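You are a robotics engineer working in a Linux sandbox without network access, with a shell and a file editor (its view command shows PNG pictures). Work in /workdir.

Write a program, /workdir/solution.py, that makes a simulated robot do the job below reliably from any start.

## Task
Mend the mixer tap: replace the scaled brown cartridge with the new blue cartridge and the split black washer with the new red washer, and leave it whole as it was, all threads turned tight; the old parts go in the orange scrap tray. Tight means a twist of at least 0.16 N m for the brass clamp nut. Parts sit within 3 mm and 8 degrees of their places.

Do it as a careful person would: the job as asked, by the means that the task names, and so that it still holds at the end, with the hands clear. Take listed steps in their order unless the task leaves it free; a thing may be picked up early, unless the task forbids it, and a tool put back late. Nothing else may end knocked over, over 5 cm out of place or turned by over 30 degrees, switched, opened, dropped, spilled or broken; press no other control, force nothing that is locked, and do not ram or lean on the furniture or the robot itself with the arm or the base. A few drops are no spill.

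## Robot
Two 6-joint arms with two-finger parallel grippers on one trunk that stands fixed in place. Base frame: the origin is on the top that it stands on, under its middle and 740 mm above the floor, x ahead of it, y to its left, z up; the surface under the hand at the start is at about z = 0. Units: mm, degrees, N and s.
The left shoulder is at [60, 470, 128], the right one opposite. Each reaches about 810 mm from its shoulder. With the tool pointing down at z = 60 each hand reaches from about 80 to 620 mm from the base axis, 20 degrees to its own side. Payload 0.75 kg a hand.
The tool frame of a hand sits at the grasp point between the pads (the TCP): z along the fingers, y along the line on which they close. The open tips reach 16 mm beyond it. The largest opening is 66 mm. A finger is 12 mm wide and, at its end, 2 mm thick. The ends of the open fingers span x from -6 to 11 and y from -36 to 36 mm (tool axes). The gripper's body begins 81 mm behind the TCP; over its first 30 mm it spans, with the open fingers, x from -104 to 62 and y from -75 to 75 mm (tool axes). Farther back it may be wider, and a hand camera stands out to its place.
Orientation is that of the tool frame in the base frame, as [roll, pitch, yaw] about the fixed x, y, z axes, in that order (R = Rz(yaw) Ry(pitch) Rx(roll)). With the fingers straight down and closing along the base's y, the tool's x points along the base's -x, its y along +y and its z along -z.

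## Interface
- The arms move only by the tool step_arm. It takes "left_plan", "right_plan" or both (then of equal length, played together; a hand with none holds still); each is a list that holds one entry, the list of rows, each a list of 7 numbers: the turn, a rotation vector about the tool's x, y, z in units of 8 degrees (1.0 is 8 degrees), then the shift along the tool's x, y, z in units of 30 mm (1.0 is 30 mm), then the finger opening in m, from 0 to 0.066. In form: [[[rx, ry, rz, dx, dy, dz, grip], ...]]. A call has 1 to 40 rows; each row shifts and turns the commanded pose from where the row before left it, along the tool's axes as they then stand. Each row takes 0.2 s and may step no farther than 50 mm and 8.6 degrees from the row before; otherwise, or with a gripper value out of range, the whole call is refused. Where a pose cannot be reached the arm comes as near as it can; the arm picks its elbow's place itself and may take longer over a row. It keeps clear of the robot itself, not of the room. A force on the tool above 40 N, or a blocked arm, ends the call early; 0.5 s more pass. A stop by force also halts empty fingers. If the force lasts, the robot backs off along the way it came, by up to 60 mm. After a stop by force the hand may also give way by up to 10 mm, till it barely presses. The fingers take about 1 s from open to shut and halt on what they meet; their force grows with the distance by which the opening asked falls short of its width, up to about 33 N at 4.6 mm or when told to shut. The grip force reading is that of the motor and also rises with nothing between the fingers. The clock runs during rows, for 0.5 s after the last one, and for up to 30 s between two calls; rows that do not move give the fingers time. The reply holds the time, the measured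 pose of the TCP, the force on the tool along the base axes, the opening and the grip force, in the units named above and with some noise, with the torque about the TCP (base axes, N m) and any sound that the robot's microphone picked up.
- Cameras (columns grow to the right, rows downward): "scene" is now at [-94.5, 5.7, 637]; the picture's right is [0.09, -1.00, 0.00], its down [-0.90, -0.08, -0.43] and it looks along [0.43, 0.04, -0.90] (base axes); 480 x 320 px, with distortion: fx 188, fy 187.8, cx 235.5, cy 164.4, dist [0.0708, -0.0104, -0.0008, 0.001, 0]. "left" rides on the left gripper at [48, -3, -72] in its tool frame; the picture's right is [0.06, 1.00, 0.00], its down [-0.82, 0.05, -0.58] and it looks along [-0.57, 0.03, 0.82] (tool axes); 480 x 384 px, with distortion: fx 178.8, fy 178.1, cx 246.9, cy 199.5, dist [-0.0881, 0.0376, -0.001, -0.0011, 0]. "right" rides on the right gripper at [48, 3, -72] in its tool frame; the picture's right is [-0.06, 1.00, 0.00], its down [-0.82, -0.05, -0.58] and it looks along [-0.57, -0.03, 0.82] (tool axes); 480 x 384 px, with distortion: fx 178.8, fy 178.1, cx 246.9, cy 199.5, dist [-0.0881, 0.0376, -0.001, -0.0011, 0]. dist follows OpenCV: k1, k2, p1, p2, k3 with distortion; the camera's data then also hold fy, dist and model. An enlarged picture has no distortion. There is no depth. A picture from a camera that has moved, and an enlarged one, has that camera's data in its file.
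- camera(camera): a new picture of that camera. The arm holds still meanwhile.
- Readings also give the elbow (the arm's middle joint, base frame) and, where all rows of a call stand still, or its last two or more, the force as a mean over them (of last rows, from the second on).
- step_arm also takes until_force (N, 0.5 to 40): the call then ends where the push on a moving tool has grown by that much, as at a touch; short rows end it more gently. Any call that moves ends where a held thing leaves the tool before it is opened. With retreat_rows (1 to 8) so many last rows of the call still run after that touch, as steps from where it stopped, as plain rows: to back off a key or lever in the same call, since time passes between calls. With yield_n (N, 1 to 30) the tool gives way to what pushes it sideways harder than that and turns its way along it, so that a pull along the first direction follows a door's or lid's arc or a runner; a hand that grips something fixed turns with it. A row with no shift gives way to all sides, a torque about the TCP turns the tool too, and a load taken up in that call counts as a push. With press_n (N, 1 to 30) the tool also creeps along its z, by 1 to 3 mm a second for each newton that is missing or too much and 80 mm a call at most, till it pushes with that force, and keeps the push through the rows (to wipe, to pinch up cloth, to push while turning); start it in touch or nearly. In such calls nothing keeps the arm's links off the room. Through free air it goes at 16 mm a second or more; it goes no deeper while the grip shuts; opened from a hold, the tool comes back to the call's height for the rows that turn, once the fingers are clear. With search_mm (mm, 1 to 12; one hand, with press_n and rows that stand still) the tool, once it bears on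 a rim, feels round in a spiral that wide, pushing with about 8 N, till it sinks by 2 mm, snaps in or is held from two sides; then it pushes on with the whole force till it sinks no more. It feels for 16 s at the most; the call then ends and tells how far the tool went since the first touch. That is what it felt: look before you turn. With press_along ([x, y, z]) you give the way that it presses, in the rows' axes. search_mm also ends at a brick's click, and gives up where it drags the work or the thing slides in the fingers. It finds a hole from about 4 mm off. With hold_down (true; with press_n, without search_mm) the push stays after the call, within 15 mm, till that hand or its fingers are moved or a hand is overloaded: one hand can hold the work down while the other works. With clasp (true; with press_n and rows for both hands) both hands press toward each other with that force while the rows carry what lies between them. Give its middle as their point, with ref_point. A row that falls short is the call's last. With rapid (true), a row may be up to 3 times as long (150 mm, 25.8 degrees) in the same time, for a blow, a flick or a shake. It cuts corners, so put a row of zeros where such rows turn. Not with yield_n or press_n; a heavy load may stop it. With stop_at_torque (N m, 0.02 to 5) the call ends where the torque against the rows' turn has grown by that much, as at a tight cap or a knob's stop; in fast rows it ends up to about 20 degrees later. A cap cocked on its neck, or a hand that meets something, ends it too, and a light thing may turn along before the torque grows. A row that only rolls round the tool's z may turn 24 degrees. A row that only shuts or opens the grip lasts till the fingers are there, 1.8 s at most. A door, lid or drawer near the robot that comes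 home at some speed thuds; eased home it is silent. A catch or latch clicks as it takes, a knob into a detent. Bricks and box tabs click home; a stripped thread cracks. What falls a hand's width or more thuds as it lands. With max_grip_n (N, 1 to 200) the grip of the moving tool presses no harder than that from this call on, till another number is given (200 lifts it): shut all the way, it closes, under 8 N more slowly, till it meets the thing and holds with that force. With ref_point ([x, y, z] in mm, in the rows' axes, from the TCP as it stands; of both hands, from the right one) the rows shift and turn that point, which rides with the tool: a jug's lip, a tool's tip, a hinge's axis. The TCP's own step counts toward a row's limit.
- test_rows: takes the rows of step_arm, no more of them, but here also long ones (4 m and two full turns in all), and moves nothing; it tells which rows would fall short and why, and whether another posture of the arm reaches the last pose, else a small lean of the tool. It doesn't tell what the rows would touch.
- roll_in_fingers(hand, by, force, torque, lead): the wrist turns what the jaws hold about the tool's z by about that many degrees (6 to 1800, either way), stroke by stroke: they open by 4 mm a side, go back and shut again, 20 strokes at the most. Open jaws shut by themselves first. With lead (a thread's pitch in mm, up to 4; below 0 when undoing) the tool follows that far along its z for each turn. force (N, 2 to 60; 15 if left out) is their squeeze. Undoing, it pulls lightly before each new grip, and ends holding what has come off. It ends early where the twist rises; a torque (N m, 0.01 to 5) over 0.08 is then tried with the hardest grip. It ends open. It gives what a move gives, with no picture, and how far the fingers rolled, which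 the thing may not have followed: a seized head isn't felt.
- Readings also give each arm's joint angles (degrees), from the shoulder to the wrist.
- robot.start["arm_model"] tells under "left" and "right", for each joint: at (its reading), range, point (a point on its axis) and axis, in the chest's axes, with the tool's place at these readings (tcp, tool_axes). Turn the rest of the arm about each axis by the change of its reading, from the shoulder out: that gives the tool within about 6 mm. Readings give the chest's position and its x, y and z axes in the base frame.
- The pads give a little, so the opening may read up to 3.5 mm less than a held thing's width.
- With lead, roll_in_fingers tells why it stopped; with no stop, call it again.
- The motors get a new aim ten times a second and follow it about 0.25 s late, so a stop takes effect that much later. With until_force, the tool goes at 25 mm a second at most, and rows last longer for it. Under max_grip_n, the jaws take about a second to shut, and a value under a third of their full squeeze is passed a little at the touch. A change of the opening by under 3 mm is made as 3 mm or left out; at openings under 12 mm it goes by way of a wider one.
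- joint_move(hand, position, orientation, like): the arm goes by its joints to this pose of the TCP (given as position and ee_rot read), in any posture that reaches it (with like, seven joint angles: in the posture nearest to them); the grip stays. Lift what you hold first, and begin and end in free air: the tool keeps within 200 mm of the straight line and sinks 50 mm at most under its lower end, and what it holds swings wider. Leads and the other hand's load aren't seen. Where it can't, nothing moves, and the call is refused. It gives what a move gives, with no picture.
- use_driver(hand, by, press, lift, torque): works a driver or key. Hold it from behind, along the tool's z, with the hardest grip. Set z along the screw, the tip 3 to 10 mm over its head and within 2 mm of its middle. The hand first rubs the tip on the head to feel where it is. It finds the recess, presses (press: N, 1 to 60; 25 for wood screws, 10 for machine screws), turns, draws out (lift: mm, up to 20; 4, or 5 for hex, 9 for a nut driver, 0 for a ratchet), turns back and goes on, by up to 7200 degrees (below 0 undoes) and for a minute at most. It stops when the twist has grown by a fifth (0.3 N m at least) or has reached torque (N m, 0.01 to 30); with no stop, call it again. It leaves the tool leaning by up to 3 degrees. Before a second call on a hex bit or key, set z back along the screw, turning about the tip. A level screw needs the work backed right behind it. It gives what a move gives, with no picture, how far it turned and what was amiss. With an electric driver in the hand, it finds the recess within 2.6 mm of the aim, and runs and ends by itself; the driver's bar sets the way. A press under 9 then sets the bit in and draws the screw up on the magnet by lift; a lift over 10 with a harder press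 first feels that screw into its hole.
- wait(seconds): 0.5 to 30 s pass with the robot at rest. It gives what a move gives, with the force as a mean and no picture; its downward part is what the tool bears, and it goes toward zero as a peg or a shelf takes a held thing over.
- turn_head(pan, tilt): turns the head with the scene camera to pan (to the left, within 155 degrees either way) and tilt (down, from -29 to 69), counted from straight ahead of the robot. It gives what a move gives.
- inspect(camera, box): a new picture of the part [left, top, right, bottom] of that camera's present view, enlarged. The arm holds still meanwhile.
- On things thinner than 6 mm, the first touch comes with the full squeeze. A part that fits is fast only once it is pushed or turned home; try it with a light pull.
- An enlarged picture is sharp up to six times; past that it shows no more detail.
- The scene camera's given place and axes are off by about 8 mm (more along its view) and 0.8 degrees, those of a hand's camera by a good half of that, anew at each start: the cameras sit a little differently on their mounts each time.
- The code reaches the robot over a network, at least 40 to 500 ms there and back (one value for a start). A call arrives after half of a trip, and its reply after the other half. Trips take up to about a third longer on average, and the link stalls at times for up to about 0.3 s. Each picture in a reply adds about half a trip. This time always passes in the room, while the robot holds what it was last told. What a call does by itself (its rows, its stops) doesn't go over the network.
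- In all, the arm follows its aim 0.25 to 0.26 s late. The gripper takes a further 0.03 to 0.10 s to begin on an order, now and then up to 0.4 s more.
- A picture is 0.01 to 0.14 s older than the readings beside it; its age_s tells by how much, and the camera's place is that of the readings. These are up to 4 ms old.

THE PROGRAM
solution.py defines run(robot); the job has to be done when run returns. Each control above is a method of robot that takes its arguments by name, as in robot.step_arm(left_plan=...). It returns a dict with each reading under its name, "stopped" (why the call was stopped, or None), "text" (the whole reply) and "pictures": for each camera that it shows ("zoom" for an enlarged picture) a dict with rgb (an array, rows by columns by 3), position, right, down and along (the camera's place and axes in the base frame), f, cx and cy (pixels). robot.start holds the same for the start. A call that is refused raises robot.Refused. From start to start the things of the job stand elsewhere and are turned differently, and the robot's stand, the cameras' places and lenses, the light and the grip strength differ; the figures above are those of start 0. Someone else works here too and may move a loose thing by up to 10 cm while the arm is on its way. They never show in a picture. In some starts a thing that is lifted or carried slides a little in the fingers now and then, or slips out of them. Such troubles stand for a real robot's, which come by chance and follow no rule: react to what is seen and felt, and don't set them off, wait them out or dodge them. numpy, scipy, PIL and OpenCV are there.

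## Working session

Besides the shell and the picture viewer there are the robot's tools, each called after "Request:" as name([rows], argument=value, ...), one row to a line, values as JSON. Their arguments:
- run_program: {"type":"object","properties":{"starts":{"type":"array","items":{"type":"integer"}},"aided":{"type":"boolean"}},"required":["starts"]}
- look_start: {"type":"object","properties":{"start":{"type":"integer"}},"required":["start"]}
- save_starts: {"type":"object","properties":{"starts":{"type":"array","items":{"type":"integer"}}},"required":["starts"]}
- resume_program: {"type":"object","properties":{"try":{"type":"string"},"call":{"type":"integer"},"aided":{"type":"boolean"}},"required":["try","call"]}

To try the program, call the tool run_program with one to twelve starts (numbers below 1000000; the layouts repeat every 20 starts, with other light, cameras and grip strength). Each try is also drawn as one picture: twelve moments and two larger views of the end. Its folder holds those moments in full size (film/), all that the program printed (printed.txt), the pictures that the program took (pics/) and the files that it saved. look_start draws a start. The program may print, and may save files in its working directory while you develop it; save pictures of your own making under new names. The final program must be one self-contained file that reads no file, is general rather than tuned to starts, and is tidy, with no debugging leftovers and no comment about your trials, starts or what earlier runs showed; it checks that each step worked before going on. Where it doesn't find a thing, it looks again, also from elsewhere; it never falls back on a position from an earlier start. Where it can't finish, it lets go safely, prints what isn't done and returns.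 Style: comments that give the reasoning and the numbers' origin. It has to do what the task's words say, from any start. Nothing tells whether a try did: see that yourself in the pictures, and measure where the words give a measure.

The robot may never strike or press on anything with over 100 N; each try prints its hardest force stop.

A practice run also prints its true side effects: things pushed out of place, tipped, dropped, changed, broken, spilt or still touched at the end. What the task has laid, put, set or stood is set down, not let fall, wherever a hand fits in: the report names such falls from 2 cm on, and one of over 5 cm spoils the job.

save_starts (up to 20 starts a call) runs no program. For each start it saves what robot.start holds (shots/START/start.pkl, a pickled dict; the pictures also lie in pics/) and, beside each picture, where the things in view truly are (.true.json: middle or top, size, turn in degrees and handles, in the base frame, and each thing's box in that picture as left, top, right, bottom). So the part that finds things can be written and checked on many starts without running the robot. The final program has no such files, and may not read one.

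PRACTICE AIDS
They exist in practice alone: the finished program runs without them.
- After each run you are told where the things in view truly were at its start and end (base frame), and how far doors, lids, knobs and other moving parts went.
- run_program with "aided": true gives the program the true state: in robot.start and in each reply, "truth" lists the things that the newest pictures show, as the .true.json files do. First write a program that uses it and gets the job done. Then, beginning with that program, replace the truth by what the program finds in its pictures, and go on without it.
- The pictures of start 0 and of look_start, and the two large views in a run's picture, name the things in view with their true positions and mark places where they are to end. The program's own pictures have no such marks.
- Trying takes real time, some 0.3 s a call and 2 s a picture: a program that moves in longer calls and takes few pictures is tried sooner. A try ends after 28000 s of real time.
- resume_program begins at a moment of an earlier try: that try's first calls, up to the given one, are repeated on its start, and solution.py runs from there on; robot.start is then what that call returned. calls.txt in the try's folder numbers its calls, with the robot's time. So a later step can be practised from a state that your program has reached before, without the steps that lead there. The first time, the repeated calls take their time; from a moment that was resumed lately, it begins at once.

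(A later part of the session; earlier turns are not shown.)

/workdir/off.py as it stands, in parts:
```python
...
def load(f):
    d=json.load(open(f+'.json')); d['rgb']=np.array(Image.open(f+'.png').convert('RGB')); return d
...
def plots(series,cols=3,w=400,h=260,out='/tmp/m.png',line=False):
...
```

Request:
run_program(starts=[0,20], aided=true)

```text
start 0: the program ran to its end; ended at 189 s after 218 calls; force stops 0; side effects: none; picture: runs/012_start0/film.png
truly, at the start (base frame, mm): new blue cartridge middle [202.0, -143.0, 41.0], turned 46.0 degrees; new red washer middle [108.0, -177.0, 4.0], turned 168.0 degrees; chrome shroud middle [230.0, 0.0, 108.0], turned -90.0 degrees; mixer handle middle [199.0, 0.0, 145.0], turned -90.0 degrees; scrap tray top [151.0, 247.0, 4.0], turned -124.0 degrees; leaflet middle [530.0, -131.0, 133.0], turned -79.0 degrees; orange scrap tray middle [151.0, 247.0, 13.0], turned -124.0 degrees
truly, at the end (base frame, mm): new blue cartridge middle [202.0, -143.0, 41.0], turned 46.0 degrees; new red washer middle [108.0, -177.0, 4.0], turned 168.0 degrees; chrome shroud middle [230.0, 0.0, 108.0], turned -90.0 degrees; mixer handle middle [199.0, 0.0, 145.0], turned -90.0 degrees; scrap tray top [151.0, 247.0, 4.0], turned -124.0 degrees; orange scrap tray middle [151.0, 247.0, 13.0], turned -124.0 degrees; leaflet middle [530.0, -131.0, 133.0], turned -79.0 degrees

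start 20: the program ran to its end; ended at 185 s after 218 calls; force stops 0; side effects: none; picture: runs/012_start20/film.png
truly, at the start (base frame, mm): new blue cartridge middle [202.0, -143.0, 41.0], turned 46.0 degrees; new red washer middle [108.0, -177.0, 4.0], turned 168.0 degrees; chrome shroud middle [230.0, 0.0, 108.0], turned -90.0 degrees; mixer handle middle [199.0, 0.0, 145.0], turned -90.0 degrees; scrap tray top [151.0, 247.0, 4.0], turned -124.0 degrees; leaflet middle [530.0, -131.0, 133.0], turned -79.0 degrees; orange scrap tray middle [151.0, 247.0, 13.0], turned -124.0 degrees
truly, at the end (base frame, mm): new blue cartridge middle [202.0, -143.0, 41.0], turned 46.0 degrees; new red washer middle [108.0, -177.0, 4.0], turned 168.0 degrees; chrome shroud middle [230.0, 0.0, 108.0], turned -90.0 degrees; mixer handle middle [199.0, 0.0, 145.0], turned -90.0 degrees; scrap tray top [151.0, 247.0, 4.0], turned -124.0 degrees; orange scrap tray middle [151.0, 247.0, 13.0], turned -124.0 degrees; leaflet middle [530.0, -131.0, 133.0], turned -79.0 degrees
```

```bash
cd /workdir; python3 -c "
from off import *
S=[]
for j in (0,1,2,3,4,5):
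  for k in range(3):
    s=[]
    for run in('012_start0','012_start20'):
        a=pickle.load(open('runs/'+run+'/fr.pkl','rb'))[k];s.append((np.arange(len(a)),a[:,j]-a[:,6+j]))
    S.append((f'lag j{j} p{k}',*s))
plots(S,line=True,w=460,h=190)
"
```

```text
(no output)
```

View /tmp/m.png

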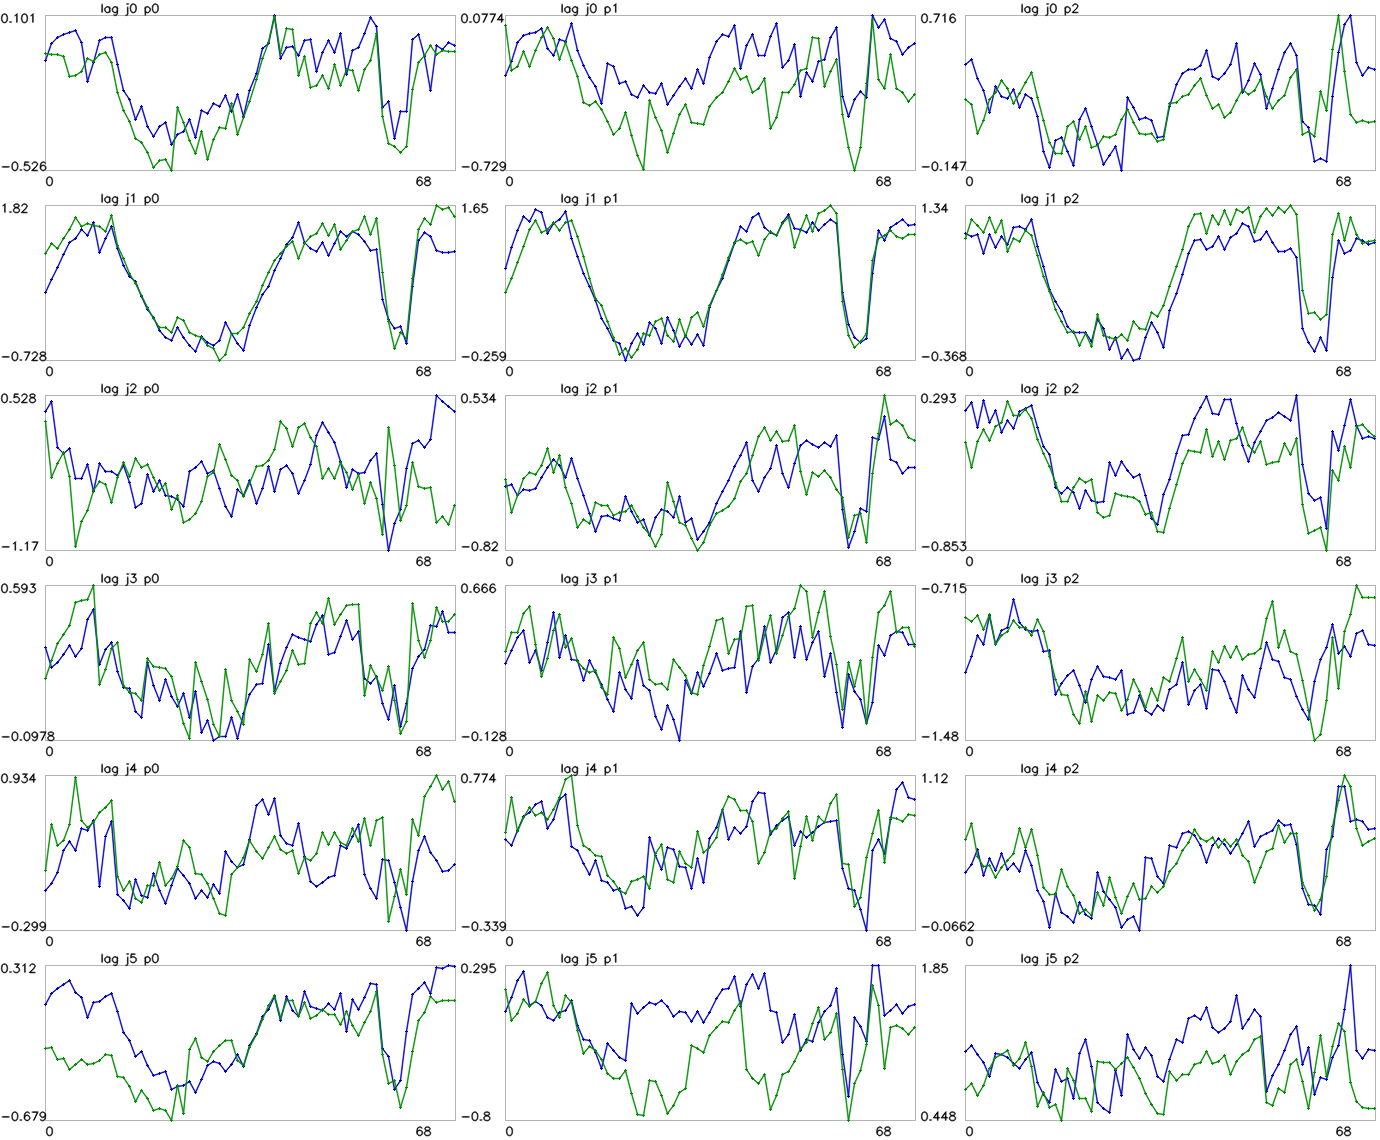

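```bash
cd /workdir && ls && cat lib1.py
```

```text
a1.py
a2.py
a3.py
a4.py
a5.py
body.py
lib0.py
lib1.py
mont.py
obs.pkl
off.py
pics
runs
shots
solution.py
start0
import numpy as np, cv2, pickle, time
from scipy.spatial.transform import Rotation as Rot
np.set_printoptions(precision=1,suppress=True,linewidth=250,floatmode='fixed')
LOG=open('log.txt','w')
def log(*a): print(*a,file=LOG,flush=True)
DOWN=np.diag([-1.,1,-1])
def Rz(d): return Rot.from_euler('z',d,degrees=True).as_matrix()
def Ry(d): return Rot.from_euler('y',d,degrees=True).as_matrix()
def Rx(d): return Rot.from_euler('x',d,degrees=True).as_matrix()
def rv(v): return Rot.from_rotvec(v,degrees=True).as_matrix()
def vr(R): return Rot.from_matrix(R).as_rotvec(degrees=True)
IDX=[0,1,3,4,5,6]
class Kin:
    def __init__(s,start,side):
        m=start['arm_model'][side]; c=np.array(start['chest position'])
        s.q0=np.array(m['at'])[IDX]; s.pt=np.array(m['point'])[IDX]+c; s.ax=np.array(m['axis'])[IDX]
        s.ax/=np.linalg.norm(s.ax,axis=1)[:,None]
        s.p0=np.array(m['tcp'])+c; s.R0=Rot.from_matrix(np.array(m['tool_axes']).T).as_matrix()
    def fk(s,q):
        R=np.eye(3);t=np.zeros(3);A=[];P=[]
        Ri=rv(s.ax*(q-s.q0)[:,None])
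        for i in range(6):
            A.append(R@s.ax[i]);P.append(R@s.pt[i]+t)
            t=t+R@(s.pt[i]-Ri[i]@s.pt[i]);R=R@Ri[i]
        p=R@s.p0+t;A=np.array(A);P=np.array(P)
        return p,R@s.R0,np.r_[np.radians(np.cross(A,p-P)).T,A.T]
    def ik(s,p,R,q):
        q=q.copy()
        for i in range(30):
            pp,RR,J=s.fk(q);e=np.r_[p-pp,vr(R@RR.T)]
            if np.abs(e).max()<1e-3:break
            d=np.linalg.solve(J,e);q+=d*min(1,15/np.abs(d).max())
        return q
BAND=np.array([.22,.87,.5,.25,.35,.3])
class Arm:
    def __init__(s,robot,side,st0=None):
        st0=st0 or robot.start
        s.robot=robot; s.side=side; s.K=Kin(st0,side); s.take(robot.start); s.grip=s.opening/1000
        s.cp=s.p.copy(); s.cR=s.R.copy()
        s.cam0=d=st0['pictures'][side];p=np.array(st0[side+'_position']);R=Rot.from_euler('xyz',st0[side+'_ee_rot'],degrees=True).as_matrix()
        s.mR=R.T@camR(d);s.mp=R.T@(d['position']-p)
    def take(s,r):
        s.r=r
        s.p=np.array(r[s.side+'_position'],float)
        s.R=Rot.from_euler('xyz',r[s.side+'_ee_rot'],degrees=True).as_matrix()
        s.F=np.array(r.get(s.side+'_mean force',r[s.side+'_force'])); s.M=np.array(r[s.side+'_moment']); s.opening=r[s.side+'_opening']
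        s.gf=r[s.side+'_gripper_force']; s.q=s.K.ik(s.p,s.R,np.array(r[s.side+'_joint angles'])[IDX])
        return r
    def show(s,tag='',keys=None):
        log(f"[{s.r['time_s']:.1f}] {tag} {s.side[0]} p{s.p} r{vr(s.R@DOWN)} err{s.p-s.cp} F{s.F} M{s.M*100} op{s.opening} gf{s.gf}",s.r['stopped'] or '',*extra(s.r))
        if keys: truth(s.r,keys)
    def rows(s,p,R,step=30.,astep=8.,n=None):
        v=vr(s.cR.T@R)
        n=n or max(1,int(np.ceil(max(np.linalg.norm(p-s.cp)/step,np.linalg.norm(v)/astep))))
        out=[];Rk=s.cR.copy();d=(p-s.cp)/n;dR=rv(v/n)
        for k in range(n):
            out.append([*(v/n/8),*(Rk.T@d/30),s.grip]);Rk=Rk@dR
        return [[float(v) for v in r] for r in out]
    def send(s,rows,**kw):
        return s.take(s.robot.step_arm(**{s.side+'_plan':[rows]},**kw))
    def go(s,p=None,R=None,grip=None,step=30.,hold=0,**kw):
        p=s.cp if p is None else np.array(p,float); R=s.cR if R is None else R
        if grip is not None: s.grip=grip/1000
        rows=s.rows(p,R,step)+[[0,0,0,0,0,0,s.grip]]*hold
        while rows:
            r=s.send(rows[:40],**kw); rows=rows[40:]
            if r['stopped']: break
        s.cp=p.copy(); s.cR=R.copy()
        return r
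    def jmove(s,p,R):
        s.take(s.robot.joint_move(hand=s.side,position=[float(v) for v in p],orientation=[float(v) for v in Rot.from_matrix(R).as_euler('xyz',degrees=True)]))
        s.cp=s.p.copy();s.cR=s.R.copy()
    def move(s,p,R,step=30.,gain=.8,free=True,**kw):
        p=np.array(p,float);q0=s.q.copy();qt=s.K.ik(p,R,q0);e=qt-q0
        qc=s.K.ik(s.cp,s.cR,q0);l=qc-q0
        v=np.linalg.solve(s.K.fk(qt)[2],np.r_[p-s.p,vr(R@s.R.T)]);sg=np.sign(v)
        lag=sg*np.maximum(sg*l,gain*BAND)
        qc=np.where(np.maximum(np.abs(e),np.abs(v))>[.03,.03,.04,.1,.1,.15],qt+lag,qc)
        r=s.go(*s.K.fk(qc)[:2],step=step,**kw)
        if free:
            l=np.clip(qc-s.q,-BAND,BAND);m=s.q-q0
            l=np.where((np.abs(m)>.4*BAND)&(m*v>0),sg*BAND,l)
            s.cp,s.cR=s.K.fk(s.q+l)[:2]
        return r
    def settle(s,p,R,tol=.5,n=8,step=30.):
        p=np.array(p,float);h=[]
        for k in range(n):
            if np.abs(s.p-p).max()<tol and np.abs(vr(R@s.R.T)).max()<.35:break
            s.move(p,R,step);h.append(str(s.p-p))
        log('  settle',*h,vr(s.R@R.T))
    def zoom(s,pts,margin=12):
        uv=proj(s.cam0,np.array(pts,float),s.R@s.mR,s.p+s.R@s.mp)
        lo=np.clip(uv.min(0)-margin,0,[440,344]);hi=np.clip(uv.max(0)+margin,40,[480,384])
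        return s.robot.inspect(camera=s.side,box=[int(lo[0]),int(lo[1]),int(hi[0]),int(hi[1])])['pictures']['zoom']
def extra(r):
    return [l for l in r['text'].split('\n') if not l.startswith(('left_','right_','chest','head','time_s','left joints','right joints'))]
def truth(r,keys=None):
    for t in r.get('truth') or []:
        if 'centre' in t and (keys is None or any(k in t['name'] for k in keys)): log('   T',t['name'],t['centre'],t['size'],'yaw',t['yaw'],'tilt',t['tilt'],t['foot_top_z'],{k:v for k,v in t.items() if k not in('name','centre','size','yaw','tilt','foot_top_z')} or '')
def camR(d): return np.array([d['right'],d['down'],d['along']],float).T
def proj(d,P,R=None,p=None):
    R=camR(d) if R is None else R; p=np.array(d['position']) if p is None else p
    X=(np.atleast_2d(P)-p)@R; x=X[:,0]/X[:,2];y=X[:,1]/X[:,2]
    if 'dist' in d:
        k1,k2,p1,p2,k3=d['dist'];r2=x*x+y*y;s=1+k1*r2+k2*r2*r2
        x,y=x*s+2*p1*x*y+p2*(r2+2*x*x),y*s+p1*(r2+2*y*y)+2*p2*x*y
    return np.c_[d['cx']+d['f']*x,d['cy']+d.get('fy',d['f'])*y]
def cyl(c,r,z0,z1): return [[c[0]+a,c[1]+b,z] for a in(-r,r) for b in(-r,r) for z in(z0,z1)]
```

```bash
cd /workdir && cat off.py && cat a2.py && cat a4.py && cat a5.py && cat mont.py && ls runs && nproc && free -g
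```

```text
import numpy as np, json, cv2, pickle
from PIL import Image
from scipy.spatial.transform import Rotation as Rot
np.set_printoptions(precision=2,suppress=True,linewidth=200)
def load(f):
    d=json.load(open(f+'.json')); d['rgb']=np.array(Image.open(f+'.png').convert('RGB')); return d
def camR(d): return np.array([d['right'],d['down'],d['along']],float).T
def proj(d,P,R=None,p=None):
    R=camR(d) if R is None else R; p=np.array(d['position']) if p is None else p
    X=(np.atleast_2d(P)-p)@R; x=X[:,0]/X[:,2];y=X[:,1]/X[:,2]
    if 'dist' in d:
        k1,k2,p1,p2,k3=d['dist'];r2=x*x+y*y;s=1+k1*r2+k2*r2*r2
        x,y=x*s+2*p1*x*y+p2*(r2+2*x*x),y*s+p1*(r2+2*y*y)+2*p2*x*y
    return np.c_[d['cx']+d['f']*x,d['cy']+d.get('fy',d['f'])*y]
def back(d,uv,z):
    K=np.array([[d['f'],0,d['cx']],[0,d.get('fy',d['f']),d['cy']],[0,0,1]])
    n=cv2.undistortPoints(np.array(uv,float).reshape(-1,1,2),K,np.array(d.get('dist',[0]*5),float)).reshape(-1,2)
    r=np.c_[n,np.ones(len(n))]@camR(d).T;p=np.array(d['position'])
    return p+r*((z-p[2])/r[:,2])[:,None]
IDX=[0,1,3,4,5,6]
class Kin:
    def __init__(s,start,side):
        m=start['arm_model'][side]; c=np.array(start['chest position'])
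        s.q0=np.radians(np.array(m['at'])[IDX]); s.pt=np.array(m['point'])[IDX]+c; s.ax=np.array(m['axis'])[IDX]
        s.ax/=np.linalg.norm(s.ax,axis=1)[:,None]
        s.p0=np.array(m['tcp'])+c; s.R0=Rot.from_matrix(np.array(m['tool_axes']).T).as_matrix()
    def fk(s,q):
        R=np.eye(3);t=np.zeros(3);A=[];P=[]
        for i in range(6):
            A.append(R@s.ax[i]);P.append(R@s.pt[i]+t)
            Ri=Rot.from_rotvec(s.ax[i]*(q[i]-s.q0[i])).as_matrix()
            t=t+R@(s.pt[i]-Ri@s.pt[i]);R=R@Ri
        p=R@s.p0+t;A=np.array(A);P=np.array(P)
        return p,R@s.R0,np.r_[np.cross(A,p-P).T,A.T]
    def ik(s,p,R,q):
        q=q.copy()
        for i in range(20):
            pp,RR,J=s.fk(q);e=np.r_[p-pp,Rot.from_matrix(R@RR.T).as_rotvec()]
            q+=np.linalg.solve(J,e)
            if np.abs(e).max()<1e-6:break
        return q
def pose(r,side): return np.array(r[side+'_position']),Rot.from_euler('xyz',r[side+'_ee_rot'],degrees=True).as_matrix()
def plots(series,cols=3,w=400,h=260,out='/tmp/m.png',line=False):
    rows=(len(series)+cols-1)//cols;M=np.full((rows*h,cols*w,3),255,np.uint8)
    C=[(200,0,0),(0,140,0),(0,0,220),(0,150,200),(160,0,160),(100,100,100),(0,0,0),(120,160,0)]
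    for k,(title,*ss) in enumerate(series):
        X=np.concatenate([np.ravel(x) for x,y in ss]);Y=np.concatenate([np.ravel(y) for x,y in ss]);ox,oy=(k%cols)*w,(k//cols)*h
        x0,x1,y0,y1=np.nanmin(X),np.nanmax(X)+1e-9,np.nanmin(Y),np.nanmax(Y)+1e-9
        cv2.rectangle(M,(ox+45,oy+15),(ox+w-5,oy+h-20),(180,180,180))
        for j,(x,y) in enumerate(ss):
            u=ox+45+(np.ravel(x)-x0)/(x1-x0)*(w-50);v=oy+h-20-(np.ravel(y)-y0)/(y1-y0)*(h-35)
            if line: cv2.polylines(M,[np.c_[u,v].astype(np.int32)],False,C[j%8],1,cv2.LINE_AA)
            for a,b in zip(u,v):
                if np.isfinite(a+b): cv2.circle(M,(int(a),int(b)),1 if line else 2,C[j%8],-1)
        for t,p in((title,(ox+100,oy+12)),('%.3g'%y1,(ox,oy+22)),('%.3g'%y0,(ox,oy+h-20)),('%.3g'%x0,(ox+45,oy+h-5)),('%.3g'%x1,(ox+w-45,oy+h-5))):
            cv2.putText(M,t,p,0,.4,(0,0,0),1,cv2.LINE_AA)
    cv2.imwrite(out,M)
from off import *
import sys
from scipy.ndimage import map_coordinates as mc
from scipy.optimize import least_squares
def plate_pts(a=55,b=75,h=6,n=30):
    P=[];N=[]
    t=np.linspace(-.94,.94,n)
    for sx in(-1,1):
        P+=[np.c_[np.full(n,sx*a),t*b,np.full(n,h)],np.c_[t*a,np.full(n,sx*b),np.full(n,h)]]
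        N+=[np.tile([sx,0,0],(n,1)),np.tile([0,sx,0],(n,1))]
    return np.concatenate(P),np.concatenate(N).astype(float)
def normals(d,P,N,R,p):
    T=np.cross([0,0,1.],N);u=proj(d,P,R,p);t=proj(d,P+T*.1,R,p)-u;n=np.c_[t[:,1],-t[:,0]];n/=np.linalg.norm(n,axis=1)[:,None]
    n*=np.sign(((proj(d,P+N*.1,R,p)-u)*n).sum(1))[:,None];return u,n
def visible(P,c,tap):
    # tap column + spout + lever
    t=np.linspace(0.01,1,80)[:,None,None];X=P+t*(c-P)-tap
    col=(np.hypot(X[...,0],X[...,1])<30)&(X[...,2]<160)
    sp=(np.abs(X[...,1])<19)&(X[...,0]<0)&(X[...,0]>-130)&(X[...,2]>30)&(X[...,2]<70)
    lv=(np.abs(X[...,1])<13)&(X[...,0]<0)&(X[...,0]>-90)&(X[...,2]>135)&(X[...,2]<160)
    return ~(col|sp|lv).any(0)
def fit(d,tap,R,p,dims=(55,75,6),draw=None):
    P,N=plate_pts(*dims);P=P+tap
    g=cv2.GaussianBlur(d['rgb'].astype(np.float32).mean(2),(0,0),1.0);lg=np.log(g+10)
    dark=cv2.dilate((cv2.GaussianBlur(g,(0,0),2)<38).astype(np.uint8),np.ones((9,9)))>0
    g2=cv2.GaussianBlur(lg,(0,0),2);gx=cv2.Sobel(g2,cv2.CV_32F,1,0)/8*~dark;gy=cv2.Sobel(g2,cv2.CV_32F,0,1)/8*~dark
    best=None;v=visible(P,p,tap)
    GX=np.pad(gx[::2,::2],150);GY=np.pad(gy[::2,::2],150);side=(np.arange(len(P))//30)[v]
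    for yaw in np.arange(-8,8.1,2):
        Q=Rot.from_euler('z',yaw,degrees=True).as_matrix();R2=Q@R;p2=Q@(p-tap)+tap
        u,n=normals(d,P[v],N[v],R2,p2);S=np.zeros((4,81,81),np.float32)
        for (a,b),(nx,ny),k in zip(np.round(u/2).astype(int)+150,n,side):
            if 40<=a<490 and 40<=b<450:S[k]+=np.clip(-(GX[b-40:b+41,a-40:a+41]*nx+GY[b-40:b+41,a-40:a+41]*ny),0,.03)
        S=sum(cv2.GaussianBlur(cv2.dilate(x**2,np.ones((9,9))),(0,0),2)**.5 for x in S)
        k=np.unravel_index(S.argmax(),S.shape)
        if best is None or S[k]>best[0]:best=(S[k],R2,p2,2*(k[1]-40),2*(k[0]-40))
    _,R,p,du,dv=best;z=(tap-p)@R[:,2];p=p-(R[:,0]*du+R[:,1]*dv)*z/d['f']
    for L in(20,10,3,2.5):
        v=visible(P,p,tap);u,n=normals(d,P[v],N[v],R,p);s=np.arange(-L-1,L+1.01,.5)
        X=u[:,None]+s[None,:,None]*n[:,None];pr=mc(g,[X[...,1],X[...,0]],order=1,cval=np.nan);gr=-(pr[:,2:]-pr[:,:-2])
        ok=np.isfinite(gr).all(1);gr=np.nan_to_num(gr)
        if L>5:
            side=(np.arange(len(P))//30)[v];tt=np.tile(np.linspace(0,1,30),4)[v];W=gr.shape[1];gc=np.clip(gr,0,10)
            for sd in range(4):
                I=np.where(side==sd)[0]
                if len(I)==0:continue
                a_,b_=np.meshgrid(np.arange(W),np.arange(W));a_=a_.ravel();b_=b_.ravel()
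                K=np.round(a_[:,None]+(b_-a_)[:,None]*tt[I]).astype(int);kb=K[(gc[I[None,:],K].sum(1)-.01*np.abs(a_-b_)).argmax()]
                gr[I]*=np.abs(np.arange(W)[None]-kb[:,None])<=4
        k=np.clip(gr.argmax(1),1,gr.shape[1]-2);i=np.arange(len(k));a,b,c=gr[i,k-1],gr[i,k],gr[i,k+1]
        ok&=(b>3)&(b>=a)&(b>=c);o=s[1:-1][k]+.25*(a-c)/(a-2*b+c-1e-9);m=u+o[:,None]*n
        ok&=~dark[np.clip(m[:,1],0,383).astype(int),np.clip(m[:,0],0,479).astype(int)]
        Pk,nk,mk=P[v][ok],n[ok],m[ok];Nk=N[v][ok]
        def ap(x):
            Q=Rot.from_rotvec(x[:3],degrees=True).as_matrix();return Q@R,Q@(p-tap)+tap+x[3:]
        def res(x): return np.r_[((proj(d,Pk,*ap(x))-mk)*nk).sum(1),x*.03]
        o=least_squares(res,np.zeros(6),loss='cauchy',f_scale=L/5);R,p=ap(o.x)
    e=o.fun[:-6];inl=np.abs(e)<1
    C=np.linalg.inv(o.jac.T@o.jac)
    if draw is not None:
        im=d['rgb'].copy()
        for q,g_ in zip(mk,inl):cv2.circle(im,tuple(np.round(q).astype(int)),1,(0,255,0) if g_ else (255,0,0),-1)
        draw.append(im)
    return R,p,Pk[inl]-tap,nk[inl],mk[inl],np.sqrt(np.mean(e[inl]**2)),np.sqrt(np.diag(C))*.3
if __name__=='__main__':
  for run in sys.argv[1:]:
    st,tap,data=pickle.load(open(run+'/data.pkl','rb'));out=[];ims=[]
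    for side,r,z,cp,cR in data:
        R0,p0=camR(z),z['position'];R,p,P,n,m,rms,sd=fit(z,tap,R0,p0,draw=ims)
        tp,tR=pose(r,side);Q=R@R0.T;tp2=Q@(tp-p0)+p
        out.append((side,r,{k:v for k,v in z.items() if k!='rgb'},R,p,P,n,m,rms,sd,cp,cR))
        if run==sys.argv[1]:print(side[0],np.array(r[side+'_joint angles'])[IDX],'rot',Rot.from_matrix(Q).as_rotvec(degrees=True),'tcp',tp2-tp,len(P),'%.2f'%rms,sd[:2])
    pickle.dump((st,tap,out),open(run+'/fit.pkl','wb'))
    if run==sys.argv[1]:Image.fromarray(np.vstack([np.hstack(ims[i:i+3]) for i in(3,15)])).save('/tmp/m.png')
from off import *
from scipy.optimize import least_squares
def dots(z):
    im=cv2.GaussianBlur(z['rgb'].astype(np.float32),(0,0),1);r,g,b=im.transpose(2,0,1);out=[]
    for m in((b-r)/(b+r+10)>.12,(r-g)/(r+g+10)>.25):
        n,lab,s,c=cv2.connectedComponentsWithStats(m.astype(np.uint8));out.append([(c[i],s[i,4]) for i in range(1,n) if 60<s[i,4]<1500 and s[i,0]>1 and s[i,1]>1 and s[i,0]+s[i,2]<479 and s[i,1]+s[i,3]<383])
    for cb,ab in out[0]:
        for cr,ar in out[1]:
            if .7<ab/ar<1.4 and 1.2<np.linalg.norm(cb-cr)/np.sqrt(ab)<2.8:return np.array([cb,cr])
obs=[];G=[]
for run in('runs/006_start0','runs/006_start2','runs/006_start13'):
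    st,tap,out=pickle.load(open(run+'/fit.pkl','rb'));data=pickle.load(open(run+'/data.pkl','rb'))[2]
    for sd in('right','left'):
        K=Kin(st,sd);G.append(run[-3:]+sd)
        for o,dd in zip(out,data):
            side,r,z,R,p,P,n,m,rms,s,cp,cR=o
            if side!=sd or max(s[:2])>.6:continue
            tp,tR=pose(r,side);q=K.ik(tp,tR,np.radians(np.array(r[side+'_joint angles'])[IDX]));J=K.fk(q)[2];lag=np.degrees(K.ik(cp,cR,q)-q)
            obs.append(dict(g=len(G)-1,z=z,tp=tp,tR=tR,q=q,J=J,lag=lag,P=P,n=n,m=m,dots=dots(dd[2]),tap=tap,side=side,mR=tR.T@camR(z),mp=tR.T@(z['position']-tp)))
print(len(obs),sum(o['dots'] is not None for o in obs))
pickle.dump((G,obs),open('obs.pkl','wb'))
from off import *
from scipy.optimize import least_squares
G,obs=pickle.load(open('obs.pkl','rb'));NG=len(G)
def rv(v):return Rot.from_rotvec(v,degrees=True).as_matrix()
NS=20
def cam(o,x,extra=np.zeros(6)):
    s=x[:NS];g=x[NS+12*o['g']:][:12];J=o['J']
    grav=-J[2]/500
    dq=g[:6]+s[8:14]*np.clip(o['lag']/.2,-1,1)+s[14:20]*grav
    t=J@np.radians(dq)+np.r_[extra[:3],np.radians(extra[3:])]
    R=Rot.from_rotvec(t[3:]).as_matrix()@o['tR'];p=o['tp']+t[:3]
    return R@rv(g[6:9])@o['mR'],p+R@(o['mp']+g[9:12]),t
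def r1(o,x,extra=np.zeros(6)):
    s=x[:NS];R,p,_=cam(o,x,extra);P=o['P']*[1+s[0]/55,1+s[1]/75,1]+[0,0,s[2]]+o['tap']
    e=((proj(o['z'],P,R,p)-o['m'])*o['n']).sum(1)-s[3]
    if o['dots'] is not None: e=np.r_[e,3*(proj(o['z'],o['tap']+np.array([[-6.5+s[4],-4-s[5],156],[-6.5+s[4],4+s[5],156]]),R,p)-o['dots']).ravel()]
    return e
def solve(w):
    pri=np.r_[[.3]*8,w,np.tile([.3]*6+[3]*3+[.3]*3,NG)]
    f=lambda x:np.concatenate([r1(o,x) for o in obs]+[x*pri])
    o=least_squares(f,np.zeros(NS+12*NG),loss='soft_l1',max_nfev=15);x=o.x
    print('cost',o.cost,'shared',x[:8],'back',x[8:14],'sag',x[14:20])
    for k in range(NG):print(G[k],x[NS+12*k:][:12],'rms',np.sqrt(np.mean(np.concatenate([r1(b,x) for b in obs if b['g']==k])**2)))
    return x
x=solve([100]*12)
x=solve([.3]*12)
for k in range(NG):
    T=np.array([cam(o,x)[2] for o in obs if o['g']==k]);T[:,3:]*=57.3;print(G[k],T.mean(0),T.std(0))
for o in obs[:16]:
    e=least_squares(lambda e:np.r_[r1(o,x,e),e*[.3,.3,.3,3,3,3]],np.zeros(6),loss='soft_l1');print(e.x,o['lag'],o['dots'] is not None,np.std(e.fun).round(2))
import sys
from PIL import Image, ImageDraw
def mont(files,out,cols=2,scale=1.0):
    ims=[Image.open(f).convert('RGB') for f in files]
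    w=max(i.width for i in ims);h=max(i.height for i in ims)
    w=int(w*scale);h=int(h*scale)
    rows=(len(ims)+cols-1)//cols
    M=Image.new('RGB',(w*cols,h*rows))
    for k,(i,f) in enumerate(zip(ims,files)):
        i=i.resize((int(i.width*scale),int(i.height*scale)),Image.LANCZOS)
        ImageDraw.Draw(i).text((2,2),'/'.join(f.split('/')[1:]).replace('pics/',''),fill=(0,255,255))
        M.paste(i,((k%cols)*w,(k//cols)*h))
    M.save(out)
if __name__=='__main__':
    mont(sys.argv[3:],'/tmp/m.png',int(sys.argv[1]),float(sys.argv[2]))
002_start1
003_start0
004_start0
005_start0
006_start0
006_start13
006_start2
007_start0
008_start0
009_start0
010_start0
011_start0
012_start0
012_start20
2
               total        used        free      shared  buff/cache   available
Mem:               3           0           3           0           0           3
Swap:              0           0           0
```

```bash
cd /workdir && ls runs/011_start0 runs/011_start0/pics | head -80; ls runs/010_start0/pics | head -50; ls start0 start0/pics pics; cat shots/0/pics/*scene*.true.json | head -60
```

```text
runs/011_start0:
calls.txt
film
film.png
log.txt
pics
printed.txt
solution.py

runs/011_start0/pics:
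211_zoom.json
211_zoom.png
212_zoom.json
212_zoom.png
213_zoom.json
213_zoom.png
224_zoom.json
224_zoom.png
225_zoom.json
225_zoom.png
226_zoom.json
226_zoom.png
228_zoom.json
228_zoom.png
229_zoom.json
229_zoom.png
230_zoom.json
230_zoom.png
257_zoom.json
257_zoom.png
258_zoom.json
258_zoom.png
259_zoom.json
259_zoom.png
263_zoom.json
263_zoom.png
264_zoom.json
264_zoom.png
265_zoom.json
265_zoom.png
273_zoom.json
273_zoom.png
274_zoom.json
274_zoom.png
275_zoom.json
275_zoom.png
302_zoom.json
302_zoom.png
303_zoom.json
303_zoom.png
305_zoom.json
305_zoom.png
306_zoom.json
306_zoom.png
311_zoom.json
311_zoom.png
320_zoom.json
320_zoom.png
122_zoom.json
122_zoom.png
134_zoom.json
134_zoom.png
147_zoom.json
147_zoom.png
159_zoom.json
159_zoom.png
170_zoom.json
170_zoom.png
180_zoom.json
180_zoom.png
192_zoom.json
192_zoom.png
194_zoom.json
194_zoom.png
195_zoom.json
195_zoom.png
196_zoom.json
196_zoom.png
pics:

start0:
pics

start0/pics:
000_left.json
000_left.png
000_right.json
000_right.png
000_scene.json
000_scene.png
{"time_s": 0.0, "things": [{"name": "new blue cartridge", "centre": [202.0, -143.0, 41.0], "size": [30.0, 33.0, 82.0], "yaw": 46.0, "tilt": 0, "foot_top_z": [0.0, 82.0], "box": [280, 156, 292, 171]}, {"name": "new red washer", "centre": [108.0, -177.0, 4.0], "size": [31.0, 31.0, 8.0], "yaw": 168.0, "tilt": 0, "foot_top_z": [0.0, 8.0], "box": [291, 188, 301, 198]}, {"name": "chrome shroud", "centre": [230.0, 0.0, 108.0], "size": [51.0, 51.0, 44.0], "yaw": -90.0, "tilt": 0, "foot_top_z": [86.0, 131.0], "box": [239, 135, 256, 153]}, {"name": "mixer handle", "centre": [199.0, 0.0, 145.0], "size": [44.0, 105.0, 21.0], "yaw": -90.0, "tilt": 0, "foot_top_z": [135.0, 156.0], "box": [241, 129, 255, 160]}, {"name": "scrap tray", "top": [151.0, 247.0, 4.0], "size":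 [144.0, 104.0], "yaw": -124.0}, {"name": "leaflet", "centre": [530.0, -131.0, 133.0], "size": [420.0, 193.0, 265.0], "yaw": -79.0, "tilt": 0, "foot_top_z": [0.0, 265.0], "box": [228, 15, 359, 121]}, {"name": "orange scrap tray", "centre": [151.0, 247.0, 13.0], "size": [150.0, 110.0, 25.0], "yaw": -124.0, "tilt": 0, "foot_top_z": [0.0, 25.0], "box": [148, 148, 200, 195]}]}
```

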